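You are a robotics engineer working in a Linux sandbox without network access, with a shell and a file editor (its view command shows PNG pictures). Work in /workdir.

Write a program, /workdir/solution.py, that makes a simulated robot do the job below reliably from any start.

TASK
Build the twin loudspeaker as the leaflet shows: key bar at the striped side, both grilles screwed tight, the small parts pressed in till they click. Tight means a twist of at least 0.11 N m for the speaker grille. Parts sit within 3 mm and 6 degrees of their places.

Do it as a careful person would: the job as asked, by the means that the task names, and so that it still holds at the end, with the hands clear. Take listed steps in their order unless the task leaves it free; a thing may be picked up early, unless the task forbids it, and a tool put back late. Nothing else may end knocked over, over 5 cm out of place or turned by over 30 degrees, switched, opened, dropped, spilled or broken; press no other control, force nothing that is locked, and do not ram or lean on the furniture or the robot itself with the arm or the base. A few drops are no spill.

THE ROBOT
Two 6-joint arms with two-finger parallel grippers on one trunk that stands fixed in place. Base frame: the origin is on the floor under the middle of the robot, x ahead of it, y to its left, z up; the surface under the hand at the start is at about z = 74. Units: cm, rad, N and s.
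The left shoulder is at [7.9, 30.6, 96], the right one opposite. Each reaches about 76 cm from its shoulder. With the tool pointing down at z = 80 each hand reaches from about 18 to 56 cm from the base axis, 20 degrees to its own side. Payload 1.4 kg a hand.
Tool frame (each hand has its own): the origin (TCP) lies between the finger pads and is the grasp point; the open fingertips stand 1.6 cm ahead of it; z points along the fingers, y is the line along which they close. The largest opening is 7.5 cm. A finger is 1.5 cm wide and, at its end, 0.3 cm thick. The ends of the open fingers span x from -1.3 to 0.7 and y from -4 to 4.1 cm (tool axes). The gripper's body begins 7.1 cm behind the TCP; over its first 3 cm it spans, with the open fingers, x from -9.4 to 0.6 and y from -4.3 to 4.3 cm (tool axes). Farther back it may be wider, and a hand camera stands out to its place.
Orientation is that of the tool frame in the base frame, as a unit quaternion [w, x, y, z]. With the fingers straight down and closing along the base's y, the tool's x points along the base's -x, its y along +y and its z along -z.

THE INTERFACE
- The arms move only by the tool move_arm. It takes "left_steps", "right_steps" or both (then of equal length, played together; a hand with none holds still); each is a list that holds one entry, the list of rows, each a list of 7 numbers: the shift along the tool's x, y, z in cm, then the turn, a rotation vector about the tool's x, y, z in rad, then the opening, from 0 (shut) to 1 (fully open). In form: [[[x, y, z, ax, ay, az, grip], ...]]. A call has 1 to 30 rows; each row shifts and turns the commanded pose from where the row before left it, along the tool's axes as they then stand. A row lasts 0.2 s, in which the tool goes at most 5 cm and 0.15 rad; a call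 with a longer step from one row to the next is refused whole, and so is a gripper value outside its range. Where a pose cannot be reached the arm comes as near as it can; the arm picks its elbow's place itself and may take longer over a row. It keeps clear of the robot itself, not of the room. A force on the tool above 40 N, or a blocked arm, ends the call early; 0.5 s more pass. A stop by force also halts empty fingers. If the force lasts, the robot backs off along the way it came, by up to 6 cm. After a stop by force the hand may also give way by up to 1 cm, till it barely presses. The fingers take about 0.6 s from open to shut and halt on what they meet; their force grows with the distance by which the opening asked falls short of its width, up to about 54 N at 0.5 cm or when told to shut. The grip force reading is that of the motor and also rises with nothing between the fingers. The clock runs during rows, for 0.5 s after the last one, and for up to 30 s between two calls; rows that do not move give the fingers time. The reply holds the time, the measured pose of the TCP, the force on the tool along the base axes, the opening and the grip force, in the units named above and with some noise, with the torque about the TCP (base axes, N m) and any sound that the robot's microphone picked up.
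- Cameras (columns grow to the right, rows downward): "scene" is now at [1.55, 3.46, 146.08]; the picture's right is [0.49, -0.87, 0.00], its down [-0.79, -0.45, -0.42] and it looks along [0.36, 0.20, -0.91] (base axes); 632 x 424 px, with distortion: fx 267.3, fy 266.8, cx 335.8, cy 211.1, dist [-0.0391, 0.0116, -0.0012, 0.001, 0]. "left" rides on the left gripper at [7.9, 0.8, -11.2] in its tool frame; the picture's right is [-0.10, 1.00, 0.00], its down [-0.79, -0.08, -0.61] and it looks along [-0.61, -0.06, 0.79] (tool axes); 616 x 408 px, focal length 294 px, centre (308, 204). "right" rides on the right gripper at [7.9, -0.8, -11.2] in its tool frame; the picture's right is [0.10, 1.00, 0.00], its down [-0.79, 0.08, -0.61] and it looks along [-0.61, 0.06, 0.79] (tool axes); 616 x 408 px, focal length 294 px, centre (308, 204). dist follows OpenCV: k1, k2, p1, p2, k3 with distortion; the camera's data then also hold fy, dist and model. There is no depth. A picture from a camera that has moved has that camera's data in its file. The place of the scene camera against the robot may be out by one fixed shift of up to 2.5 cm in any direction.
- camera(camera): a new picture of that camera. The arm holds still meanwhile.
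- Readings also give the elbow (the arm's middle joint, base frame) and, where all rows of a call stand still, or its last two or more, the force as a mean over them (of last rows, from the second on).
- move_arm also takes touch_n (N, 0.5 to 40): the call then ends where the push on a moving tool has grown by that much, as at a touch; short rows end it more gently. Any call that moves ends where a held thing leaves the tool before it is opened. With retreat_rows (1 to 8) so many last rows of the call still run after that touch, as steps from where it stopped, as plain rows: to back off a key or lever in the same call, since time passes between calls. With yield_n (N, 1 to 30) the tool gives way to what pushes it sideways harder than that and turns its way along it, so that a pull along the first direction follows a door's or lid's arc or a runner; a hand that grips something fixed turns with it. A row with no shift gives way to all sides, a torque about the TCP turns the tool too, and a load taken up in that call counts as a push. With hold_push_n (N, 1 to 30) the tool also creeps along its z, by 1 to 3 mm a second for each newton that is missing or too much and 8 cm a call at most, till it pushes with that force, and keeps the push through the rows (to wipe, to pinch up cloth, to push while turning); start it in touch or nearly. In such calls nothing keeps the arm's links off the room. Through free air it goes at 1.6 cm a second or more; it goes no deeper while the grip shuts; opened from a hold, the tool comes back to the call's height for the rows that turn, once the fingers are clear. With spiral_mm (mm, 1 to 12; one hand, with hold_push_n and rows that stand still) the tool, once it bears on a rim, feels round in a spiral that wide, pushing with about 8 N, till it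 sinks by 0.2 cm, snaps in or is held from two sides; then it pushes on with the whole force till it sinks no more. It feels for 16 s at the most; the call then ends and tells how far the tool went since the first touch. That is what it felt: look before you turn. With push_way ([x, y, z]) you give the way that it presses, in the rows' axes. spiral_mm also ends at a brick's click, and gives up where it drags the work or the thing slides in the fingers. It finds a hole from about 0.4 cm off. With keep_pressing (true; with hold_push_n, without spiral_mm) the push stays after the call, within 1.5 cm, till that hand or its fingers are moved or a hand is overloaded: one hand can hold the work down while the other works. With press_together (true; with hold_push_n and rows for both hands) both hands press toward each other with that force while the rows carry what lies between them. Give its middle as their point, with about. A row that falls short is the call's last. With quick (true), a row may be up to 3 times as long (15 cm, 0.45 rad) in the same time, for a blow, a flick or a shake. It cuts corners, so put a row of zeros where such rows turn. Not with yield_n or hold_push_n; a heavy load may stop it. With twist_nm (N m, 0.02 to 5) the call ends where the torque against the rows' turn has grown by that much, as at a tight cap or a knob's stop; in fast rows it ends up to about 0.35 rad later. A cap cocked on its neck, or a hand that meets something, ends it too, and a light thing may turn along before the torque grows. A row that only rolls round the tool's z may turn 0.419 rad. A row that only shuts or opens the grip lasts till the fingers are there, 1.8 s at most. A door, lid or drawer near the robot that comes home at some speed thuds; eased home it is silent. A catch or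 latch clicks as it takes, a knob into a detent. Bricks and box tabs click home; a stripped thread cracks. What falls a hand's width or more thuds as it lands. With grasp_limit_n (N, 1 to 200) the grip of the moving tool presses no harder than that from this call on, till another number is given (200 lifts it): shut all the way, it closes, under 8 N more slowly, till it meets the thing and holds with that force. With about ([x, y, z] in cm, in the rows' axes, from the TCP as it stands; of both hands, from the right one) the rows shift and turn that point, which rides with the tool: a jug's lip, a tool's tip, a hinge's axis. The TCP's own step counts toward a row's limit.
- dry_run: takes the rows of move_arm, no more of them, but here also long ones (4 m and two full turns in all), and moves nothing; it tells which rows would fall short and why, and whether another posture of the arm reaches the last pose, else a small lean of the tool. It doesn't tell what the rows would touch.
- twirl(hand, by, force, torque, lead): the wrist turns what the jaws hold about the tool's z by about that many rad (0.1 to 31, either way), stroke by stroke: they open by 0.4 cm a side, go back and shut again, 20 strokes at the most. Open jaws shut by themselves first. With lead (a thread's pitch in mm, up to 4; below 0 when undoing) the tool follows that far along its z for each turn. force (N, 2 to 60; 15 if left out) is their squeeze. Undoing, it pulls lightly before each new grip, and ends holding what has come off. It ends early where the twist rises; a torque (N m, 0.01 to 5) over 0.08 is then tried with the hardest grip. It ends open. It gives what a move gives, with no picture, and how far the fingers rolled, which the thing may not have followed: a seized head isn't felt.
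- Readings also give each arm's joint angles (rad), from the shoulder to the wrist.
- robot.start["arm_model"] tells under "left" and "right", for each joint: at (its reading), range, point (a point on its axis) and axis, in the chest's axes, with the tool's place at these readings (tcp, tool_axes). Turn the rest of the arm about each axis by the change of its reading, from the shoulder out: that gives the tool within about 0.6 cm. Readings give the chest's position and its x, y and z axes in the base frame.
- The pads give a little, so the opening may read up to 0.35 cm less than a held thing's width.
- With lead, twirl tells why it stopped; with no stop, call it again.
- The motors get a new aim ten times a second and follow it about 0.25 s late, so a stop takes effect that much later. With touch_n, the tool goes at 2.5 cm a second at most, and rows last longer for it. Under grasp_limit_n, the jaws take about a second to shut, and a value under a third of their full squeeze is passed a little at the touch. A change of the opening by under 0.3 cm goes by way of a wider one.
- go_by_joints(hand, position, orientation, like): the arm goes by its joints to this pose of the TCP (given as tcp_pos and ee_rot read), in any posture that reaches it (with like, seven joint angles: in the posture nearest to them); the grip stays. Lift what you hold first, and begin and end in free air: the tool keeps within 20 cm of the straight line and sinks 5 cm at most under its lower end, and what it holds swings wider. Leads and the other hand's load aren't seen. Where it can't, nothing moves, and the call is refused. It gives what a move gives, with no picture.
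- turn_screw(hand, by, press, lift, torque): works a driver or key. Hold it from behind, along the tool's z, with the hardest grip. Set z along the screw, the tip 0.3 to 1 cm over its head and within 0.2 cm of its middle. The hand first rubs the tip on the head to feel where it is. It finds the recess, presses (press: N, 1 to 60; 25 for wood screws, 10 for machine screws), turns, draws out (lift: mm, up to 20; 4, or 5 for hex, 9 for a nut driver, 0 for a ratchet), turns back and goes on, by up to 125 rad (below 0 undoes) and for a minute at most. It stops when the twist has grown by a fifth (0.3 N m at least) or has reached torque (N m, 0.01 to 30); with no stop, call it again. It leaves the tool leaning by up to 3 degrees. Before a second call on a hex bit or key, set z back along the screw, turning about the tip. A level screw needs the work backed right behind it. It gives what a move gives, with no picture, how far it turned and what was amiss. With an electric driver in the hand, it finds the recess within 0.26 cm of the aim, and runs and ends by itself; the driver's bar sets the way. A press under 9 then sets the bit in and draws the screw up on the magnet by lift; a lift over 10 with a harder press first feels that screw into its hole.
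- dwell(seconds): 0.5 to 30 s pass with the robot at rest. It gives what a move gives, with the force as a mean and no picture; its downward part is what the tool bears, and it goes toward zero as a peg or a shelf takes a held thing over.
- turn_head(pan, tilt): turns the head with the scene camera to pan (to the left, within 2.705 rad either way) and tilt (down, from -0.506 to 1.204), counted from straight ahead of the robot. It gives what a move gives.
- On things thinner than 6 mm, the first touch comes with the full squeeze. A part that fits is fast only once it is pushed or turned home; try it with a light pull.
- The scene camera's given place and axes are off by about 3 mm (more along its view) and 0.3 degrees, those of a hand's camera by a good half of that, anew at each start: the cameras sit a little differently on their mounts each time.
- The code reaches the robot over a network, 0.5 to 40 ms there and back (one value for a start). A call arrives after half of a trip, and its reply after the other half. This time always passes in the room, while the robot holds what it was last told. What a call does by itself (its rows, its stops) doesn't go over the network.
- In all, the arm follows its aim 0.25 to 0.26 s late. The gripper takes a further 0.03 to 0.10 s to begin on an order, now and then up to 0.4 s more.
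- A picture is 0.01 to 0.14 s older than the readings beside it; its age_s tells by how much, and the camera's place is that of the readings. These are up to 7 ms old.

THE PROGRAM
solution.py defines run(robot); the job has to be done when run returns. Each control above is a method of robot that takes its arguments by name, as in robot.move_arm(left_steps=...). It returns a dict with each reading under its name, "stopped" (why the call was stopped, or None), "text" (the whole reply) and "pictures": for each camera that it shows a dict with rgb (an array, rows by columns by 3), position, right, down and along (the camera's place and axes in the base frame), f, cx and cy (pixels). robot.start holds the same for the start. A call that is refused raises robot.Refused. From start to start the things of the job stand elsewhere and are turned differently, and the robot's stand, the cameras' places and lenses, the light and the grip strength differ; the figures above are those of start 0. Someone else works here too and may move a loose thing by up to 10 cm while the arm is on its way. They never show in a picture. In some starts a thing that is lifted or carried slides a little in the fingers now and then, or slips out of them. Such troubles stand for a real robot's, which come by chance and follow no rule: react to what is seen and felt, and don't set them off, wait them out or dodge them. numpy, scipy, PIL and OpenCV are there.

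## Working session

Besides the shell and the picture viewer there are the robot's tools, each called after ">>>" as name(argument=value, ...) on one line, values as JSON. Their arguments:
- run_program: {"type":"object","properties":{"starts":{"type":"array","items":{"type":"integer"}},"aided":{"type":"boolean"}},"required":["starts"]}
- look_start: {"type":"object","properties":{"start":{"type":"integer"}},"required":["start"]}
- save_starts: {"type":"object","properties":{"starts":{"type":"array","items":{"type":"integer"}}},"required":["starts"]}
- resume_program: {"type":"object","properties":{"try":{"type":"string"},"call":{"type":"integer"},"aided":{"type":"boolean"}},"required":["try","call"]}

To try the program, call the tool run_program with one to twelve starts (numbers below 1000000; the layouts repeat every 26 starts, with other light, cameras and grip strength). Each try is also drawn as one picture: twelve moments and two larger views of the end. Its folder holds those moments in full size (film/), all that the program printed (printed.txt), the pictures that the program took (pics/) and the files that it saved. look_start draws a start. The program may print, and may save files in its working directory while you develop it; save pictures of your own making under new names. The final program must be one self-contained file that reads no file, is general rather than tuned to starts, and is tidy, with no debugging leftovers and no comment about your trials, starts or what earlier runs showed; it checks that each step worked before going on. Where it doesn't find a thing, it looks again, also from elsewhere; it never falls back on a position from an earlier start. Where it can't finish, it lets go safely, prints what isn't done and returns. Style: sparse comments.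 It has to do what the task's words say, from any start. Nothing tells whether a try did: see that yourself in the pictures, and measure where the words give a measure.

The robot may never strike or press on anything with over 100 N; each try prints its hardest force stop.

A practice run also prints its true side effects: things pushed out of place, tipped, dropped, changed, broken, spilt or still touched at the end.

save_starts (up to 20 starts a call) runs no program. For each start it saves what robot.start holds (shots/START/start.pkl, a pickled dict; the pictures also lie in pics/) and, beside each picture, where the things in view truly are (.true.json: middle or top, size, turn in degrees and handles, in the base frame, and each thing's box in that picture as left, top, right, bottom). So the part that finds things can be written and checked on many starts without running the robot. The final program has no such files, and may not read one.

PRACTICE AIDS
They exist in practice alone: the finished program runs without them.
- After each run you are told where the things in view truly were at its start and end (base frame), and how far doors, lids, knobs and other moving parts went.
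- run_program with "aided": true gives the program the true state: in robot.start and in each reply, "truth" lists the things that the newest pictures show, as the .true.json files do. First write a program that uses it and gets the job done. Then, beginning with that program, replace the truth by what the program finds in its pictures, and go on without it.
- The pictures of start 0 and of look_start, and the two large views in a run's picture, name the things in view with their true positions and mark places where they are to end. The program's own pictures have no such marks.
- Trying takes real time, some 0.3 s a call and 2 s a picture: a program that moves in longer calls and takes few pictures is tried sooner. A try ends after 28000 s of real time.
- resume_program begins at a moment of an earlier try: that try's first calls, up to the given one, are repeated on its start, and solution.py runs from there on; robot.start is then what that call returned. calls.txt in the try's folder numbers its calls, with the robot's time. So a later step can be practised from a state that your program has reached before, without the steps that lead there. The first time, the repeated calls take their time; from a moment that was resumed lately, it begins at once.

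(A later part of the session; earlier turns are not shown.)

```bash
cd /workdir; cat src/k_plan.py
```

```text
# ---------------------------------------------------------------- choosing grips and places

TURNS = (0, 0.3, -0.3, 0.6, -0.6, 0.9, -0.9, 1.2, -1.2, 1.5, -1.5, 1.85, -1.85)
PITCHES = (0.17, 0.0, 0.32, -0.2, 0.46, 0.58, 0.7, 0.8, 0.9, 0.97, -0.4, -0.55)


class Seat:
    """Where a part belongs on its host, how deep it goes in and how much play it has there.
    press, for a part that clicks in, is the height at which fingertips push it home and how far apart."""

    def __init__(self, name, host, at, depth, play, press=None):
        self.name, self.host, self.local = name, host, Pose(at)
        self.depth, self.play, self.press, self.thing = depth, play, press, None
        self.short = 0.45 * depth if press else 0.6

    @property
    def pose(self):
        return self.host.pose @ self.local


class Grip:
    """A way to hold a thing: the tool's pose, the middle of the grip and the way it closes, in the thing's frame."""

    def __init__(self, arm, tool, point, width, cost):
        self.arm, self.tool, self.point, self.width, self.cost = arm, tool, np.array(point, float), width, cost
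        self.strain, self.opening = cost, None


class Place:
    """Where a held thing is to go, how far short of it the fingers let it come, and how wide they may open there."""

    def __init__(self, pose, cost, short, opening):
        self.pose, self.cost, self.short, self.opening = pose, cost, short, opening


def heading(R):
    return np.arctan2(-R[0, 1], R[1, 1])


def pitch_of(R):
    return np.arctan2(-R[2, 0], -R[2, 2])


class Planner(Motion):
    @staticmethod
    def strain(arm, pose):
        """What it costs to work with the tool at this pose; infinite if it can't be done."""
        q = arm.joints(pose, 0.04)
        if q is None or arm.joints(pose.shifted(3 * UP), 0.01) is None:
            return np.inf
        margin = np.minimum(q - Q_LO, Q_HI - q)
        pitch = pitch_of(pose.R)
        return 4 * np.maximum(0.2 - margin, 0).sum() + 2 * max(0.65 + BEND - q[2], 0) + 0.12 * abs(q[5]) \
            + 0.3 * abs(q[4] - PI / 2) + abs(pitch - 0.15) + 2 * max(pitch - 0.5, 0) + max(-pitch, 0)

    def hand_gap(self, arm, pose, width, obstacles, table=True):
        pts, room = arm.points(width)
        gap = self.clearance(pose(pts), room, obstacles, 1.5, False)
        return min(gap, (pose(pts)[:, 2] - room).min() - TABLE + 0.2) if table else gap

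    def grips(self, thing):
        """All grips that an arm can reach, the best first. Whether they are free is left to vet."""
        pose, out = thing.pose, []
        for rank, (point, closing, width, reach) in enumerate(thing.kind.grips):
            spot = pose(point)
            for arm in self.arms:
                azimuth, far = bearing(arm, spot)
                if closing is None and abs(pose.R[2, 2]) > 0.97:
                    ways = [rz(azimuth + turn)[:, 1] for turn in TURNS]
                else:
                    y = unit(np.cross(UP, pose.R[:, 2])) if closing is None else pose.R @ rz(closing)[:, 0]
                    ways = [y, -y] if abs(y[2]) < 0.75 else []
                for y in ways * int(far < 77):
                    z = unit(y * y[2] - UP)
                    for pitch in PITCHES:
                        R = np.c_[np.cross(y, z), y, z] @ ry(-pitch)
                        tool = Pose(spot - R @ [0.05 + 0.25 * np.sin(pitch), 0, reach], R)
                        tool.p[2] += max(TABLE + 0.14 - tool(finger_points(width))[:, 2].min(), 0)
                        cost = self.strain(arm, tool) + 0.1 * rank + thing.kind.mass * 1.5 * norm((spot - thing.centre)[:2])
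                        if cost < np.inf:
                            out.append(Grip(arm, pose.inv @ tool, point, width, cost))
        return sorted(out, key=lambda g: g.cost)

    def vet(self, thing, grip, obstacles):
        """Find how wide the fingers may open on their way to a grip."""
        arm, tool = grip.arm, thing.pose @ grip.tool
        for rise in np.arange(0, 0.4, 0.05):
            if thing.shape.distance(grip.tool(finger_points(grip.width + 0.5)) + rise * thing.pose.R[2]).min() > 0.1:
                break
        else:
            return False
        tool = tool.shifted(rise * UP)
        for penalty, extra in ((0, 1.8), (0.2, 1.2), (0.7, 0.7), (1.5, 0.4)):
            opening = min(grip.width + extra, OPEN)
            gap = min(self.hand_gap(arm, tool.shifted(h * UP), w, obstacles)
                      for h, w in ((0, opening), (0, grip.width), (1.5, opening), (3, opening)))
            if gap > 0.2 and thing.shape.distance(thing.pose.inv(tool(finger_points(opening)))).min() > 0.09:
                view = self.hiding(tool.shifted(2 * UP)(arm.mount.p), thing.centre, thing)
                grip.tool, grip.opening = thing.pose.inv @ tool, opening
                grip.cost += penalty + 2 * max(0.3 - gap, 0) + 3 * view + max(0.8 - opening + grip.width, 0)
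                return True
        return False

    def hiding(self, eye, point, but=None):
        """The share of a spot that things hide from eye."""
        rim = point + circle(0, 0, 0.8, 0, 6)
        return np.any([t.shape.hides(t.pose.inv(rim), t.pose.inv(eye), 0.1) for t in self.things
                       if t is not but and norm(t.centre - point) < 18 + t.kind.radius] + [np.zeros(6)], 0).mean()

    def place(self, grip, pose, obstacles, short=0.0, limit=np.inf):
        """Whether the grip can bring its thing to within short above this pose."""
        arm, tool = grip.arm, pose @ grip.tool
        if limit <= 0 or abs(pitch_of(tool.R) - 0.2) > 0.8 or abs(tool.R[2, 1]) > 0.75:
            return None
        cost = self.strain(arm, tool) + 2 * abs(tool.R[2, 1])
        rise = 0.0
        while rise <= short and cost + rise < limit:
            gap = self.hand_gap(arm, tool.shifted(rise * UP), grip.width, obstacles)
            for penalty, extra in ((0, 1.0), (0.4, 0.5)) * int(gap > 0.04):
                opening = min(grip.width + extra, OPEN)
                if all(self.hand_gap(arm, tool.shifted((rise + h) * UP), opening, obstacles) > (0.12 if h else 0.04) for h in (0, 0.5, 2)):
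                    return Place(pose, cost + penalty + rise, rise, opening)
            rise += max(0.06, 0.05 - gap)
        return None

    def placing(self, grip, kind, pose, obstacles, short=0.1, limit=np.inf):
        """The best place among those that the thing's symmetry makes alike, or None."""
        y = grip.tool.R[:, 1]
        if kind.period:
            turns = np.arange(0, 6.28, kind.period)
        elif abs(pose.R[2, 2]) > 0.97:
            turns = (bearing(grip.arm, pose.p)[0] - heading(pose.R @ grip.tool.R) + np.array(TURNS)) * np.sign(pose.R[2, 2])
        else:
            turns = np.arctan2(pose.R[2, 1], pose.R[2, 0]) - np.arctan2(y[1], y[0]) + np.array([PI / 2, -PI / 2])
        best = None
        for turn in turns:
            found = self.place(grip, pose @ Pose(R=rz(turn)), obstacles, short, limit)
            if found and found.cost < limit:
                best, limit = found, found.cost
        return best

    def offers(self, thing, obstacles):
        """The free grips, about the best first, without those that a round thing makes alike."""
        given = []
        for grip in self.grips(thing):
            key = grip.arm, round(pitch_of(thing.pose.R @ grip.tool.R), 2)
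            if given.count(key) < 3 and self.vet(thing, grip, obstacles):
                if not thing.kind.period and abs(thing.pose.R[2, 2]) > 0.97:
                    given += [key] * (3 if grip.cost < grip.strain + 0.1 else 1)
                yield grip

    def choose(self, thing, pose, short=0.1, offers=None, obstacles=None):
        """The cheapest way to bring a thing to a pose in one move: cost, grip and place."""
        obstacles, best = obstacles or self.obstacles(thing), (np.inf, None, None)
        for grip in offers or self.offers(thing, obstacles):
            if grip.strain > best[0]:
                break
            cost = grip.cost + 0.2 * (grip.arm not in self.unparked)
            place = self.placing(grip, thing.kind, pose, obstacles, short, best[0] - cost)
            if place:
                best = cost + place.cost, grip, place
        return best

    def room_at(self, points, but, keep_off=None):
        """How far each point of the table is from everything on it, and from the case if it stood at keep_off."""
        P = np.c_[points, np.full(len(points), TABLE + 0.3)]
        out = np.minimum(self.inland(P), P[:, 0] - 19)
        if keep_off is not None:
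            out = np.minimum(out, norm(np.maximum(np.abs(keep_off.inv(P)[:, :2]) - [11.3, 5.8], 0)) - 0.7)
        for t in self.things:
            if t is not but and t.parent is None:
                lo, hi, Q = t.kind.hull.min(0)[:2], t.kind.hull.max(0)[:2], t.pose.inv(P)[:, :2]
                gap = norm(Q - np.clip(Q, lo, hi)) if t.name in LARGE else norm((P - t.centre)[:, :2]) - t.kind.radius
                out = np.minimum(out, gap - 1.0 * (t.name in ("case", "leaflet")))
        return out

    def spots(self, thing, toward, keep_off=None):
        """Free spots of the table within easy reach as cost, place and turn (None for any), the best first."""
        grid = np.stack(np.meshgrid(np.arange(22, 58, 2.0), np.arange(-56, 57, 2.0)), -1).reshape(-1, 2)
        far = np.array([norm(grid - shoulder(arm.side)[:2]) for arm in toward]).min(0)
        grid, far = grid[(far < 56) & (far > 24)], far[(far < 56) & (far > 24)]
        cost = 0.12 * np.maximum(far - 43, 0) + 0.1 * np.maximum(30 - far, 0) + 0.02 * norm(grid - thing.centre[:2])
        if thing.name in SMALL:
            room = self.room_at(grid, thing, keep_off) - thing.kind.radius
            out = [(c + 0.25 * max(5.5 - r, 0), p, None) for c, p, r in zip(cost, grid, room) if r > 1.5]
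        else:
            plan = np.array([(x, y, 0) for x in np.linspace(-11, 11, 11) for y in np.linspace(-5.5, 5.5, 6)])
            out = []
            for yaw in np.arange(12) * PI / 12:
                room = self.room_at((grid[:, None] + (plan @ rz(yaw).T)[:, :2]).reshape(-1, 2), thing, keep_off)
                out += [(c + 0.5 * max(3 - r, 0), p, yaw) for c, p, r in zip(cost, grid, room.reshape(len(grid), -1).min(1)) if r > 1.0]
        return sorted(out, key=lambda o: o[0])

    def staging(self, thing, seat=None, keep_off=None):
        """The cheapest way to put a thing down elsewhere, from where it goes well to its seat: cost, grip and place."""
        kind, here, obstacles = thing.kind, thing.local, self.obstacles(thing)
        offers = list(self.offers(thing, obstacles))
        toward = [min(self.arms, key=lambda a: bearing(a, seat.pose.p)[1])] if seat else self.arms
        spots, options = [], []
        for cost, spot, yaw in self.spots(thing, toward, keep_off) + self.spots(thing, self.arms, keep_off):
            reached = any(bearing(arm, np.r_[spot, 0])[1] < 60 for arm in {g.arm for g in offers})
            if reached and len(spots) < 6 and all(norm(spot - p) > 9 or yaw != y for _, p, y in spots):
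                spots.append((cost, spot, yaw))
        for cost, spot, yaw in spots * bool(offers):
            for R in kind.rests[:1] if here.tilt < 0.1 else kind.rests:
                level = abs(R[2, 2]) > 0.999
                for turn in np.arange(0, kind.period + 0.01 if level else 6.28, PI / 6) if yaw is None else (yaw, yaw + PI):
                    pose = kind.resting(*spot, rz(turn) @ R)
                    first, grip, place = self.choose(thing, pose, 0.1, offers, obstacles)
                    if grip and (norm(pose.p - here.p) > 5 or norm(place.pose.minus(here)[3:]) > 0.4):
                        options.append((first + cost, grip, place))
        best = np.inf, None, None
        for cost, grip, place in sorted(options, key=lambda o: o[0])[:40]:
            if cost + 0.5 < best[0]:
                thing.local = place.pose
                onward = self.choose(thing, seat.pose, seat.short)[0] if seat else np.inf
                thing.local = here
                best = min(best, (cost + min(onward, 7 * bool(seat) + 2 * place.pose.tilt), grip, place), key=lambda o: o[0])
        return best

    def bench_spots(self, case):
        """Poses for the case in good reach of the arms, with what stands in their way, the best first."""
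        out, pose = [], case.pose
        others = [t for t in self.things if t is not case and t.parent is None]
        skins = [t.pose(t.kind.skin if t.name in LARGE else t.kind.centre[None]) for t in others]
        marks = np.array([(*p, 0) for p in COLLARS + POSTS])
        corners = np.array([(x, y, 0) for x in (-11.3, 11.3) for y in (-5.8, 5.8)])
        bases = np.array([shoulder(side)[:2] for side in SIDES])
        P = np.concatenate(skins)
        starts = np.cumsum([0] + [len(s) for s in skins])[:-1]
        size = np.array([0 if t.name in LARGE else t.kind.radius for t in others])
        fixed = np.array([t.name in ("rack", "leaflet") for t in others])
        dear = np.array([9.0 if t.name == "baffle" else 4.0 if t.kind.size < 3.5 else 2.5 for t in others])
        poses = [flat(x, y, pose.yaw + turn) for x in np.arange(24, 48, 2.0) for y in np.arange(-24, 25, 2.0)
                 for turn in np.radians(np.arange(-90, 91, 15))]
        for at in poses + [pose]:
            far = norm(at(marks)[:, None, :2] - bases)
            if far[:2].min(1).max() > 45.5 or far.min() < 24 or self.inland(at(corners)).min() < 0.5 or at(corners)[:, 0].min() < 19:
                continue
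            gap = np.minimum.reduceat(norm(np.maximum(np.abs(at.inv(P)[:, :2]) - [11.3, 5.8], 0)), starts) - size
            blocked = (gap < 1.2) & (at is not pose)
            if not (blocked & fixed).any():
                cost = dear[blocked].sum() + 0.6 * (np.maximum(3.5 - gap, 0) * ~blocked * ~fixed).sum() \
                    + 0.2 * np.maximum(far.max(0) - 48, 0).sum() + 1.5 * (at is not pose) + 0.5 * abs(wrap(at.yaw - pose.yaw)) \
                    + 0.5 * max(far[:2].min(1).max() - 42, 0)
                out.append((cost, at, [t for t, b in zip(others, blocked) if b]))
        return sorted(out, key=lambda o: o[0])
```

```bash
cd /workdir; cat src/l_handle.py src/m_job.py; cat dev/dbg.py dev/t2.py dev/t3.py dev/t5.py
```

```text
# ---------------------------------------------------------------- picking, placing and pressing

class Lost(Exception):
    """A thing isn't where it was thought to be."""


def say(*words):
    pass


def lineage(thing):
    return lineage(thing.parent) + [thing] if isinstance(thing.parent, Thing) else [thing]


class Handler(Planner):
    def move_to(self, arm, pose, speed=0.5):
        path = arm.line(pose)
        if path is None or not arm.lead(path, speed=speed):
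            raise Trouble("the %s arm can't go straight on" % arm.side)

    def recognise(self, view, thing):
        if not (self.confirm(view, thing) if thing.name in SMALL and thing.parent is None else self.observe(view, thing).good):
            raise Lost(thing)

    def pick(self, thing, grip):
        arm = grip.arm
        arm.grip = grip.opening / OPEN
        self.travel(arm, (thing.pose @ grip.tool).shifted(3 * UP))
        view = arm.view()
        self.see_large(view)
        self.recognise(view, thing)
        point = grip.tool.inv(grip.point)
        slack = (grip.opening - grip.width) / 2
        if slack < 0.55:
            high = (thing.pose @ grip.tool).shifted(1.2 * UP)
            self.move_to(arm, high)
            arm.settle(high, [0.4 * slack, 0.4 * slack, 0.3], point=point, turn=0.02)
            arm.glide(thing.pose(grip.point) + 0.25 * UP - arm.tool(point), point)
        else:
            self.move_to(arm, (thing.pose @ grip.tool).shifted(0.35 * UP))
        within = 0.07 if thing.kind.size < 4 else 0.12
        for again in range(3):
            arm.settle(thing.pose @ grip.tool, within, point=point, turn=0.02)
            if again < 2:
                self.observe(arm.view(), thing)
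                if np.abs(arm.tool(point) - thing.pose(grip.point)).max() < 1.3 * within:
                    break
        miss = arm.tool(point) - thing.pose(grip.point)
        say("  grip miss", arm.tool.R.T @ miss * 10)
        if norm(miss) > 0.45:
            self.rise(arm)
            raise Lost(thing)
        arm.set_grip(0, 6, grasp_limit_n=50 if thing.kind.mass > 0.1 else 25)
        say("  width", arm.width, "of", grip.width, arm.reply[arm.side + "_gripper_force"])
        if not -0.4 < arm.width - grip.width < 0.3 or arm.width < 0.1:
            arm.set_grip(grip.opening, 3)
            self.rise(arm)
            raise Lost(thing)
        self.take_hold(thing, grip)

    def take_hold(self, thing, grip):
        """The pads have centred the thing and squared it."""
        arm = grip.arm
        thing.attach(arm)
        arm.held, arm.load = thing, thing.kind.mass
        self.belief.loosen(thing.at, [0.04, 0.15, 0.03, 0.03, 0.015, 0.03 * bool(thing.kind.period)])
        local, way = thing.local, grip.tool.R[:, 1]
        rows = [np.r_[0, 1, 0, np.cross(local.R @ grip.point, [0, 1, 0])]]
        miss = [-local(grip.point)[1]]
        for axis in [UP] + [np.cross(UP, way)] * bool(thing.kind.period):
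            rows.append(np.r_[0, 0, 0, np.cross(local.R @ axis, [0, 1, 0])])
            miss.append(-(local.R @ axis)[1])
        self.belief.know(self.belief.rows((thing.at, np.array(rows))), np.array(miss), [0.02, 0.015, 0.01][:len(rows)])

    def let_go(self, arm, opening, host=None):
        """Ease off, open, and draw straight up."""
        thing = arm.held
        arm.play([arm.q + arm.bias], speed=0.2)
        thing.attach(host)
        arm.held, arm.load = None, 0.0
        arm.set_grip(opening, 3)
        arm.glide(1.2 * UP, [0, 0, TIP])

    def check_hold(self, arm, grip):
        if arm.width < min(grip.width - 0.45, 0.75 * grip.width) or arm.width < 0.1:
            thing, arm.held, arm.load = arm.held, None, 0.0
            thing.attach(None)
            raise Lost(thing)

    def look_held(self, arm, host=None):
        """One view of the held thing and of where it goes."""
        view, thing = arm.view(), arm.held
        if host is None:
            self.see_large(view)
        else:
            fits = [self.observe(view, t) for t in lineage(host)]
            say("   hosts", fits, [round(f.surprise) for f in fits], end="")
        fit = self.observe(view, thing, 0.35)
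        say("   held", fit, "%.0f" % fit.surprise, thing.local.p, np.degrees(rotv(thing.pose.R)))
        return view

    def carry(self, grip, goal, height, host=None):
        """Bring the held thing to a height over its goal, and look."""
        arm, thing = grip.arm, grip.arm.held
        arm.glide(1.2 * UP, thing.local.p)
        self.belief.loosen(thing.at, [0.03, 0.005, 0.03, 0.005, 0.03, 0.005])
        self.check_hold(arm, grip)
        obstacles = self.obstacles()
        pts, room = self.carried_points(arm)
        tool = goal @ thing.local.inv
        while height < 8 and self.clearance(tool.shifted(height * UP)(pts), room, obstacles) < 0.9:
            height += 0.5
        q = arm.joints(tool, 0.0)
        if q is None:
            raise Trouble("out of reach")
        self.travel(arm, self.raised(arm, q, height))
        self.check_hold(arm, grip)
        self.look_held(arm, host)

    def set_down(self, grip, place):
        arm, thing = grip.arm, grip.arm.held
        self.carry(grip, place.pose, 2.0)
        tool = place.pose @ thing.local.inv
        foot = thing.local(thing.kind.centre * [1, 1, 0])
        self.move_to(arm, tool.shifted(0.5 * UP))
        arm.settle(tool.shifted(0.3 * UP), [0.4, 0.4, 0.15], point=foot, turn=0.012)
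        arm.glide((tool(foot)[2] - arm.tool(foot)[2] - 0.3) * UP, foot)
        say('  set down', (arm.tool(foot) - tool(foot)) * 10, np.degrees(rotv(thing.pose.R @ place.pose.R.T)))
        self.let_go(arm, place.opening)
        turn = wrap(heading(thing.pose.R @ grip.tool.R) - heading(place.pose.R @ grip.tool.R))
        thing.put(thing.kind.resting(*thing.centre[:2], rz(turn) @ place.pose.R), 0.3)
        self.rise(arm, 1.5)
        self.recognise(arm.view(), thing)

    def enter(self, grip, place, seat):
        """Lead the held thing into its seat as far as the fingers let it. Returns its pose when seated, on its host."""
        arm, thing, host = grip.arm, grip.arm.held, seat.host
        local = host.pose.inv @ place.pose

        def goal(height):
            return (host.pose @ local @ thing.local.inv).shifted(height * UP)

        def miss():
            return thing.pose.minus(host.pose @ local)

        self.carry(grip, place.pose, seat.depth + 1.5, host)
        fine, lean = np.clip(0.7 * seat.play, 0.05, 0.1), 0.022 if thing.kind.size < 4.5 else 0.012
        turn = np.array([lean, lean, np.clip(0.5 * seat.play / thing.kind.radius, 0.005, 0.02) if thing.kind.period else 0.1])
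        self.move_to(arm, goal(seat.depth + 0.6))
        away = unit((place.pose.p - arm.tool(arm.mount.p)) * [1, 1, 0])
        for aside in np.outer([0, 0, -0.12, 0.12, -0.24, 0.24], away):
            for again in range(3):
                arm.settle(goal(seat.depth + 0.25).shifted(aside), [fine, fine, 0.11], point=thing.local.p, turn=turn)
                if again < 2:
                    self.look_held(arm, host)
                    if np.abs(miss()[:2] - aside[:2]).max() < 1.2 * fine and (np.abs(miss()[3:]) < 1.3 * turn).all():
                        break
            say("  aligned", miss()[:3] * 10, np.degrees(miss()[3:]), self.robot.n)
            self.check_hold(arm, grip)
            low = max(seat.depth - 0.75, place.short - 0.15)
            arm.glide(low * UP + aside - miss()[:3], thing.local.p)
            say("  lowered", miss()[:3] * 10, np.degrees(miss()[3:]), "to", low * 10, self.robot.n)
            if miss()[2] < seat.depth - min(0.35, 0.5 * (seat.depth - low)):
                if miss()[2] > place.short + 0.9:
                    self.move_to(arm, goal(place.short + 0.3).shifted(miss()[:3] * [0.5, 0.5, 0]), 0.15)
                if low > place.short:
                    arm.glide((place.short - 0.2 - miss()[2]) * UP, thing.local.p)
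                    say("  down", miss()[:3] * 10, np.degrees(miss()[3:]), self.robot.n)
                return local
            self.belief.loosen(thing.at, [0.06, 0.005, 0.06, 0.005, 0.03, 0.005])
            lineage(host)[0].stir(0.04, 0.003)
            if seat.play < 0.1:
                self.belief.know((thing.errors() - carried(host.pose.p, thing.pose.p) @ host.errors())[2:3],
                                 [seat.depth - 0.05 - miss()[2]], [0.1])
            self.look_held(arm, host)
            say("  blocked", miss()[:3] * 10, np.degrees(miss()[3:]), self.robot.n)
            arm.glide((seat.depth + 0.35 - miss()[2]) * UP, thing.local.p)
        raise Trouble("the %s doesn't go in" % thing.name)

    def insert(self, grip, place, seat):
        arm, thing = grip.arm, grip.arm.held
        local, clicks = self.enter(grip, place, seat), arm.clicks
        for force in (3,) if not seat.press or place.short > 0.05 else (6, 12, 18):
            if arm.clicks == clicks:
                arm.bear(force, thing.local.p)
                say("  bore", force, thing.pose.minus(seat.host.pose @ local)[:3] * 10, arm.force, self.robot.n)
        self.let_go(arm, place.opening, seat.host)
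        thing.local, thing.clicked = local, arm.clicks > clicks
        if thing.name == "baffle":
            thing.shape = SEATED_BAFFLE
        self.rise(arm, 1.5)
        self.measure(arm.view(), thing, seat, local)
        if seat.press and not thing.clicked:
            self.press(thing, seat)
            self.measure(arm.view(), thing, seat, local)
        thing.local = local
        self.belief.reset(thing.at, [0.6 * seat.play, 0.6 * seat.play, 0.03, 0.003, 0.003, 0.6 * seat.play / thing.kind.radius])
        thing.fitted, seat.thing = True, thing

    def measure(self, view, thing, seat, local):
        """How far a part lies from its seat."""
        lineage(seat.host)[0].stir(0.08, 0.006)
        fits = [self.observe(view, t) for t in lineage(seat.host)]
        thing.local = local
        play = seat.play + 0.02
        self.belief.reset(thing.at, [play, play, 0.4, 0.04, 0.04, play / thing.kind.radius if thing.kind.period else 0.001])
        fit = self.observe(view, thing)
        miss = thing.local.minus(local)
        say("  measured", fits, fit, miss[:3] * 10, np.degrees(miss[3:]), self.robot.n)
        return miss

    def press(self, thing, seat):
        """Push a part home with the fingertips."""
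        height, span = seat.press
        spot, obstacles, options = thing.pose([0, 0, height]), self.obstacles(thing), []
        for arm in self.arms:
            for turn in (heading(arm.tool.R), *(bearing(arm, spot)[0] + np.array(TURNS))):
                for pitch in (0.08, 0.17, 0.32, 0.46, 0.6):
                    point = np.array([np.interp(pitch, [0.08, 0.25], [0.07, 0.45]), 0, 1.54])
                    R = stance(turn, pitch)
                    tool = Pose(spot - R @ point, R)
                    cost = self.strain(arm, tool) + 0.3 * norm(tool.minus(arm.tool)[3:]) + (arm not in self.unparked)
                    options.append((cost, arm, tool, point))
        for cost, arm, tool, point in sorted(options, key=lambda o: o[0]):
            if cost < np.inf and self.hand_gap(arm, tool.shifted(-0.2 * UP), span, obstacles) > 0.1:
                break
        else:
            raise Trouble("no way to press the " + thing.name)
        arm.grip, clicks = span / OPEN, arm.clicks
        if norm(tool.minus(arm.tool) * [1, 1, 0.5, 5, 5, 5]) > 3:
            self.travel(arm, tool.shifted(2.5 * UP))
            view = arm.view()
            for t in lineage(thing):
                self.observe(view, t)
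        else:
            arm.set_grip(span, 3)
        tool = Pose(thing.pose([0, 0, height]) - tool.R @ point, tool.R)
        self.move_to(arm, tool.shifted(0.6 * UP))
        arm.settle(tool.shifted(0.4 * UP), [0.08, 0.08, 0.2], point=point, turn=0.03)
        arm.glide(tool(point) - arm.tool(point) - 0.35 * UP, point)
        for force in (2, 7, 13, 20, 27):
            if arm.clicks == clicks:
                low = seat.pose([0, 0, height])[2] - arm.tool(point)[2]
                if force == 7 and low < -0.2:
                    arm.glide((low - 0.3) * UP, point)
                arm.bear(force, point)
                say("  pressed", force, (arm.tool(point) - seat.pose([0, 0, height])) * 10, arm.force, self.robot.n)
        thing.clicked = arm.clicks > clicks
        arm.bear(0, point)
        arm.grip = 3 / OPEN
        self.rise(arm, 2.5)


# ---------------------------------------------------------------- the job

FLOOR = 0.57


class Job(Handler):
    def seats(self):
        """The leaflet's steps, one after the other."""
        case, baffle = self.named("case")[0], self.named("baffle")[0]
        board = self.named("amplifier")[0]
        out = [Seat("pad", case, (x, 3.8, FLOOR), 0.9, 0.2) for x in (-5, 5)]
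        out += [Seat("battery", case, (-4.8, -1.4, FLOOR), 0.8, 0.18), Seat("amplifier", case, (4.8, -1.4, 0.85), 0.83, 0.06),
                Seat("radio", board, (*SOCKET, 0.17), 0.66, 0.04, (1.38, 0)), Seat("baffle", case, (0, 0, DECK), 0.6, 0.11)]
        out += [Seat("rivet", baffle, (*p, 0.5 - 1.355), 1.355, 0.06, (1.98, 0)) for p in POSTS]
        out += [Seat("driver", baffle, (*c, 0.5 - 2.31), 2.31, 0.3) for c in COLLARS]
        out += [Seat("grille", baffle, (*c, 0.5), 0.7, 0.08) for c in COLLARS]
        out += [Seat("tube", baffle, (0, -0.5, 0.5 - 2.8), 2.8, 0.05, (3.4, 1.85)),
                Seat("tweeter", baffle, (0, 3.3, 0.5 - 1.11), 1.11, 0.05, (1.73, 1.85))]
        return out + [Seat(name, baffle, (KEYS[name], -3.8, 1.4 - 0.82), 0.82, 0.06, (2.15 if name == "knob" else 1.55, 0))
                      for name in ("knob", "yellow", "white", "red")]

    def shift(self, thing, grip, place):
        if grip is None:
            raise Trouble("no way to move the %s" % thing)
        say("shift", thing, grip.arm.side, "pitch %.0f" % np.degrees(pitch_of(thing.pose.R @ grip.tool.R)), place.pose.p, "tilt %.0f" % np.degrees(place.pose.tilt))
        self.pick(thing, grip)
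        self.set_down(grip, place)

    def bring_case(self):
        case = self.named("case")[0]
        for cost, pose, blocking in self.bench_spots(case)[:40]:
            if norm(pose.p - case.pose.p) < 0.01:
                return
            if self.choose(case, pose, obstacles=self.obstacles(case, *blocking))[1]:
                say("case to", pose.p, np.degrees(pose.yaw), blocking, "cost %.1f" % cost)
                for thing in blocking:
                    self.shift(thing, *self.staging(thing, None, pose)[1:])
                return self.shift(case, *self.choose(case, pose)[1:])
        raise Trouble("no place for the case")

    def fit(self, seat):
        for moves in range(4):
            loose = [t for t in self.named(seat.name) if not t.fitted]
            cost, grip, place, thing = min([(*self.choose(t, seat.pose, seat.short), t) for t in loose], key=lambda p: p[0])
            if cost > 5 + moves:
                detour = min([(*self.staging(t, seat), t) for t in loose], key=lambda p: p[0])
                if detour[0] + 1.5 < cost or grip is None:
                    self.shift(detour[3], *detour[1:3])
                    continue
            say("fit", thing, grip.arm.side, "pitch %.0f" % np.degrees(pitch_of(thing.pose.R @ grip.tool.R)), "cost %.1f short %.1f" % (cost, place.short))
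            self.pick(thing, grip)
            return self.insert(grip, place, seat)
        raise Trouble("no way to fit the " + seat.name)

import pickle,time,traceback,os
np.set_printoptions(precision=2,suppress=True,linewidth=190)
say=print
NAME={'push rivet':'rivet','speaker grille':'grille','speaker driver':'driver','bass tube':'tube','radio module':'radio','amplifier board':'amplifier','tweeter':'tweeter','red button':'red','yellow button':'yellow','white button':'white','damping pad':'pad','battery pack':'battery','speaker case':'case','baffle plate':'baffle','volume knob':'knob'}
class Spy:
    def __init__(s,robot,n=0): s.r=robot;s.n=n;s.start=robot.start;s.Refused=robot.Refused;s.log=[];s.truth=robot.start.get('truth',[]);s.W=None
    def __getattr__(s,k):
        f=getattr(s.r,k)
        def g(**kw):
            flush();s.n+=1;r=f(**kw)
            if 'truth' in r: s.truth=r['truth']
            if k!='camera':
                lines=[l for l in r['text'].split('\n') if l.strip() and not l.startswith(('clock','left_','right_','chest','head pan','truth','stops so far')) and 'joints allow' not in l]
                if lines: print('  #%d'%s.n,k,' | '.join(lines)[:400])
                s.log.append((s.n,k,{a:b for a,b in kw.items() if 'steps' not in a},{a:b for a,b in r.items() if a not in('pictures','text','truth')}))
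            return r
        return g
    def __getstate__(s): return {'n':s.n}
    def __setstate__(s,d): s.__dict__.update(d)
VIEWS=[];AIMS=[]
_view=Arm.view
def _v(self,pic=None):
    flush();v=_view(self,pic);VIEWS.append((self.robot.n,v,self.belief));return v
Arm.view=_v
_play=Arm.play
def _p(self,path,*a,**k):
    flush();ok=_play(self,path,*a,**k);AIMS.append((self.robot.n,self.side,ok,self.aim.copy(),self.q.copy(),self.bias.copy(),self.force.copy(),np.array(self.reply[self.side+'_ft_torque'])));return ok
Arm.play=_p
def flush():
    while VIEWS:
        n,v,B=VIEWS.pop();k=1.5
        pickle.dump(dict(cam=(v.cam.p,v.cam.R),blind=np.packbits(v.blind),rgb=cv2.imencode('.png',v.rgb)[1],f=v.f,c=v.c,dist=v.dist,side=getattr(v.owner,'side','head'),
            things=[(t.name,t.pose.p,t.pose.R,t.sure,t.fitted,isinstance(t.parent,Arm)) for t in B.things]),open('v%04d.pkl'%n,'wb'))
        im=cv2.resize((255*(v.rgb/255.)**.75).astype(np.uint8),None,fx=k,fy=k,interpolation=cv2.INTER_CUBIC)
        for t in B.things:
            if t.name=='leaflet' or norm(t.centre-v.cam.p)>42: continue
            for u in v.outline(t.shape,t.pose,[(o.shape,o.pose,-.012) for o in B.things if o is not t and o.name in('case','baffle') and norm(o.centre-t.centre)<25])[1][::2]:
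                cv2.circle(im,tuple(np.rint(((u+.5)*k-.5)*8).astype(int)),5,(255,0,255) if t.sure else (255,140,0),-1,cv2.LINE_AA,3)
        im=im[:450][::-1,::-1].copy();cv2.putText(im,str(n),(5,20),0,.7,(255,255,0),2)
        cv2.imwrite('o%04d.jpg'%n,im[...,::-1],[1,88])
def compare(W,truth,names=None):
    out=[]
    for t in truth:
        n=NAME.get(t['name'],t['name']);c=[u for u in W.things if u.name==n]
        if names and n not in names: continue
        if not c: out.append(n+' none');continue
        def mid(u): H=u.kind.hull;return u.pose((H.min(0)+H.max(0))/2)
        u=min(c,key=lambda u:norm(mid(u)-t['centre']));per=u.kind.period
        out.append('%s %s%s'%(n[:4],np.round((mid(u)-t['centre'])*10).astype(int),' %.0f'%np.degrees(wrap(u.pose.yaw-np.radians(t['yaw']),per)) if per else ''))
    return '; '.join(out)
import io
class Pk(pickle.Pickler):
    def persistent_id(s,o):
        if isinstance(o,Spy): return ('robot',)
        if isinstance(o,Kind): return ('kind',[k for k in KINDS if KINDS[k] is o][0])
        if isinstance(o,Shape): return ('seated',) if o is SEATED_BAFFLE else ('shape',[k for k in KINDS if KINDS[k].shape is o][0])
        if isinstance(o,type) and o.__name__ in globals() and globals()[o.__name__] is o and o.__module__ not in('scipy.spatial.transform._rotation',): return ('class',o.__name__)
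        if isinstance(o,dict) and 'pictures' in o: return ('reply',{k:v for k,v in o.items() if k not in('pictures','truth')})
def load(path,robot):
    class Up(pickle.Unpickler):
        def persistent_load(s,p):
            return robot if p[0]=='robot' else KINDS[p[1]] if p[0]=='kind' else SEATED_BAFFLE if p[0]=='seated' else KINDS[p[1]].shape if p[0]=='shape' else globals()[p[1]] if p[0]=='class' else p[1]
    robot.n=int(path.split('_')[-1][:-4]);W=Up(open(path,'rb')).load()
    for a in W.arms: a.__dict__.setdefault('adrift',False);a.__dict__.setdefault('clicks',0);a.__dict__.setdefault('drag',np.zeros(6))
    for t in W.things: t.__dict__.setdefault('clicked',False)
    return W
def save(W,tag):
    flush();r=W.robot
    pickle.dump(AIMS,open('aims.pkl','wb'));Pk(open('state_%d.pkl'%r.n,'wb')).dump(W);print('== state',tag,'after call',r.n,'real %.0f s, cpu %.0f'%(time.time()-T0,time.process_time()))
T0=time.time()
Sight.find_small.__defaults__=(False,)
def run(robot):
    robot=Spy(robot);W=Job(robot)
    try:
        for a in W.arms: a.find_fingers(a.view(robot.start['pictures'][a.side]))
        W.survey()
        for a in W.arms[::-1]: W.calibrate(a,6)
        W.inspect();print(W.things)
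        print({k:len(W.named(k))-K.count for k,K in KINDS.items() if len(W.named(k))!=K.count});save(W,'inspected')
        W.bring_case();W.plan=W.seats();save(W,'case')
        for seat in W.plan[:8]:
            W.fit(seat);save(W,seat.name)
    except Exception: traceback.print_exc()
    flush()
def run(robot):
    robot=Spy(robot);W=load('/workdir/runs/021_start2/state_452.pkl',robot)
    try:
        for a in W.arms: a.bias[:]=0;a.adrift=True
        for t in W.named('rivet'):
            if t.fitted: t.local.p[2]+=0.105
        for seat in W.seats()[9:12]:
            W.fit(seat);save(W,seat.name);print([(np.degrees(a.bias),a.drag) for a in W.arms])
    except Exception: traceback.print_exc()
    flush()
def run(robot):
    robot=Spy(robot);W=load('/workdir/runs/024_start2/state_663.pkl',robot)
    try:
        arm=W.arms[1];g=arm.held;baffle=W.named('baffle')[0];case=baffle.parent
        g.attach(baffle);arm.held=None;arm.load=0;g.local=Pose([*COLLARS[0],.62]);W.rise(arm,4);arm.adrift=True
        arm=W.arms[0];arm.grip=6.8/OPEN;c=g.pose.p
        def tool(h,dz=0): R=stance(h,0);return Pose(c+(.65+dz)*UP-R@[.05,0,1.2],R)
        h=np.radians(-55);W.travel(arm,tool(h,3));v=arm.view();print([W.observe(v,t) for t in (case,baffle)]);c=g.pose.p;yaw0=case.pose.yaw
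        W.move_to(arm,tool(h,.3));arm.settle(tool(h),.08,point=[0,0,1.2])
        def look():
            v=arm.view();I=prior_info([.4,.4,.3,.015,.015,.06])
            f=seek(v,baffle.shape,baffle.pose,I,14,[(g.shape,g.pose,.05)],turns=(-.12,-.09,-.06,-.03,0,.03))
            return 'case %.2f yaw %.1f'%(f.match,np.degrees(f.pose.yaw-yaw0))
        def turn(by):
            nonlocal h
            n=h-np.radians(by);qs=[arm.joints(tool(a),0) for a in np.linspace(h,n,3)];h=n
            arm.play([arm.neutral(b)+np.clip((b-a)/np.radians(.1),-1,1)*arm.friction(b)+arm.spring(b,-4*UP,[0,0,1.2]) for a,b in zip(qs,qs[1:])],speed=.3)
            print('  h %.1f of %.1f'%(np.degrees(heading(arm.tool.R)),np.degrees(h)),'lag',np.degrees(arm.aim-arm.q),'T',np.array(arm.reply['left_ft_torque']),'grip',arm.reply['left_gripper_force'],arm.width)
        for force in (5,8,12,18,28,54):
            arm.set_grip(0,6,grasp_limit_n=force);print('force',force)
            for by in (3,3,3): turn(by)
            print(look())
        arm.play([arm.q],speed=.2);arm.set_grip(6.8,3);W.rise(arm,3)
    except Exception: traceback.print_exc()
    flush()
```

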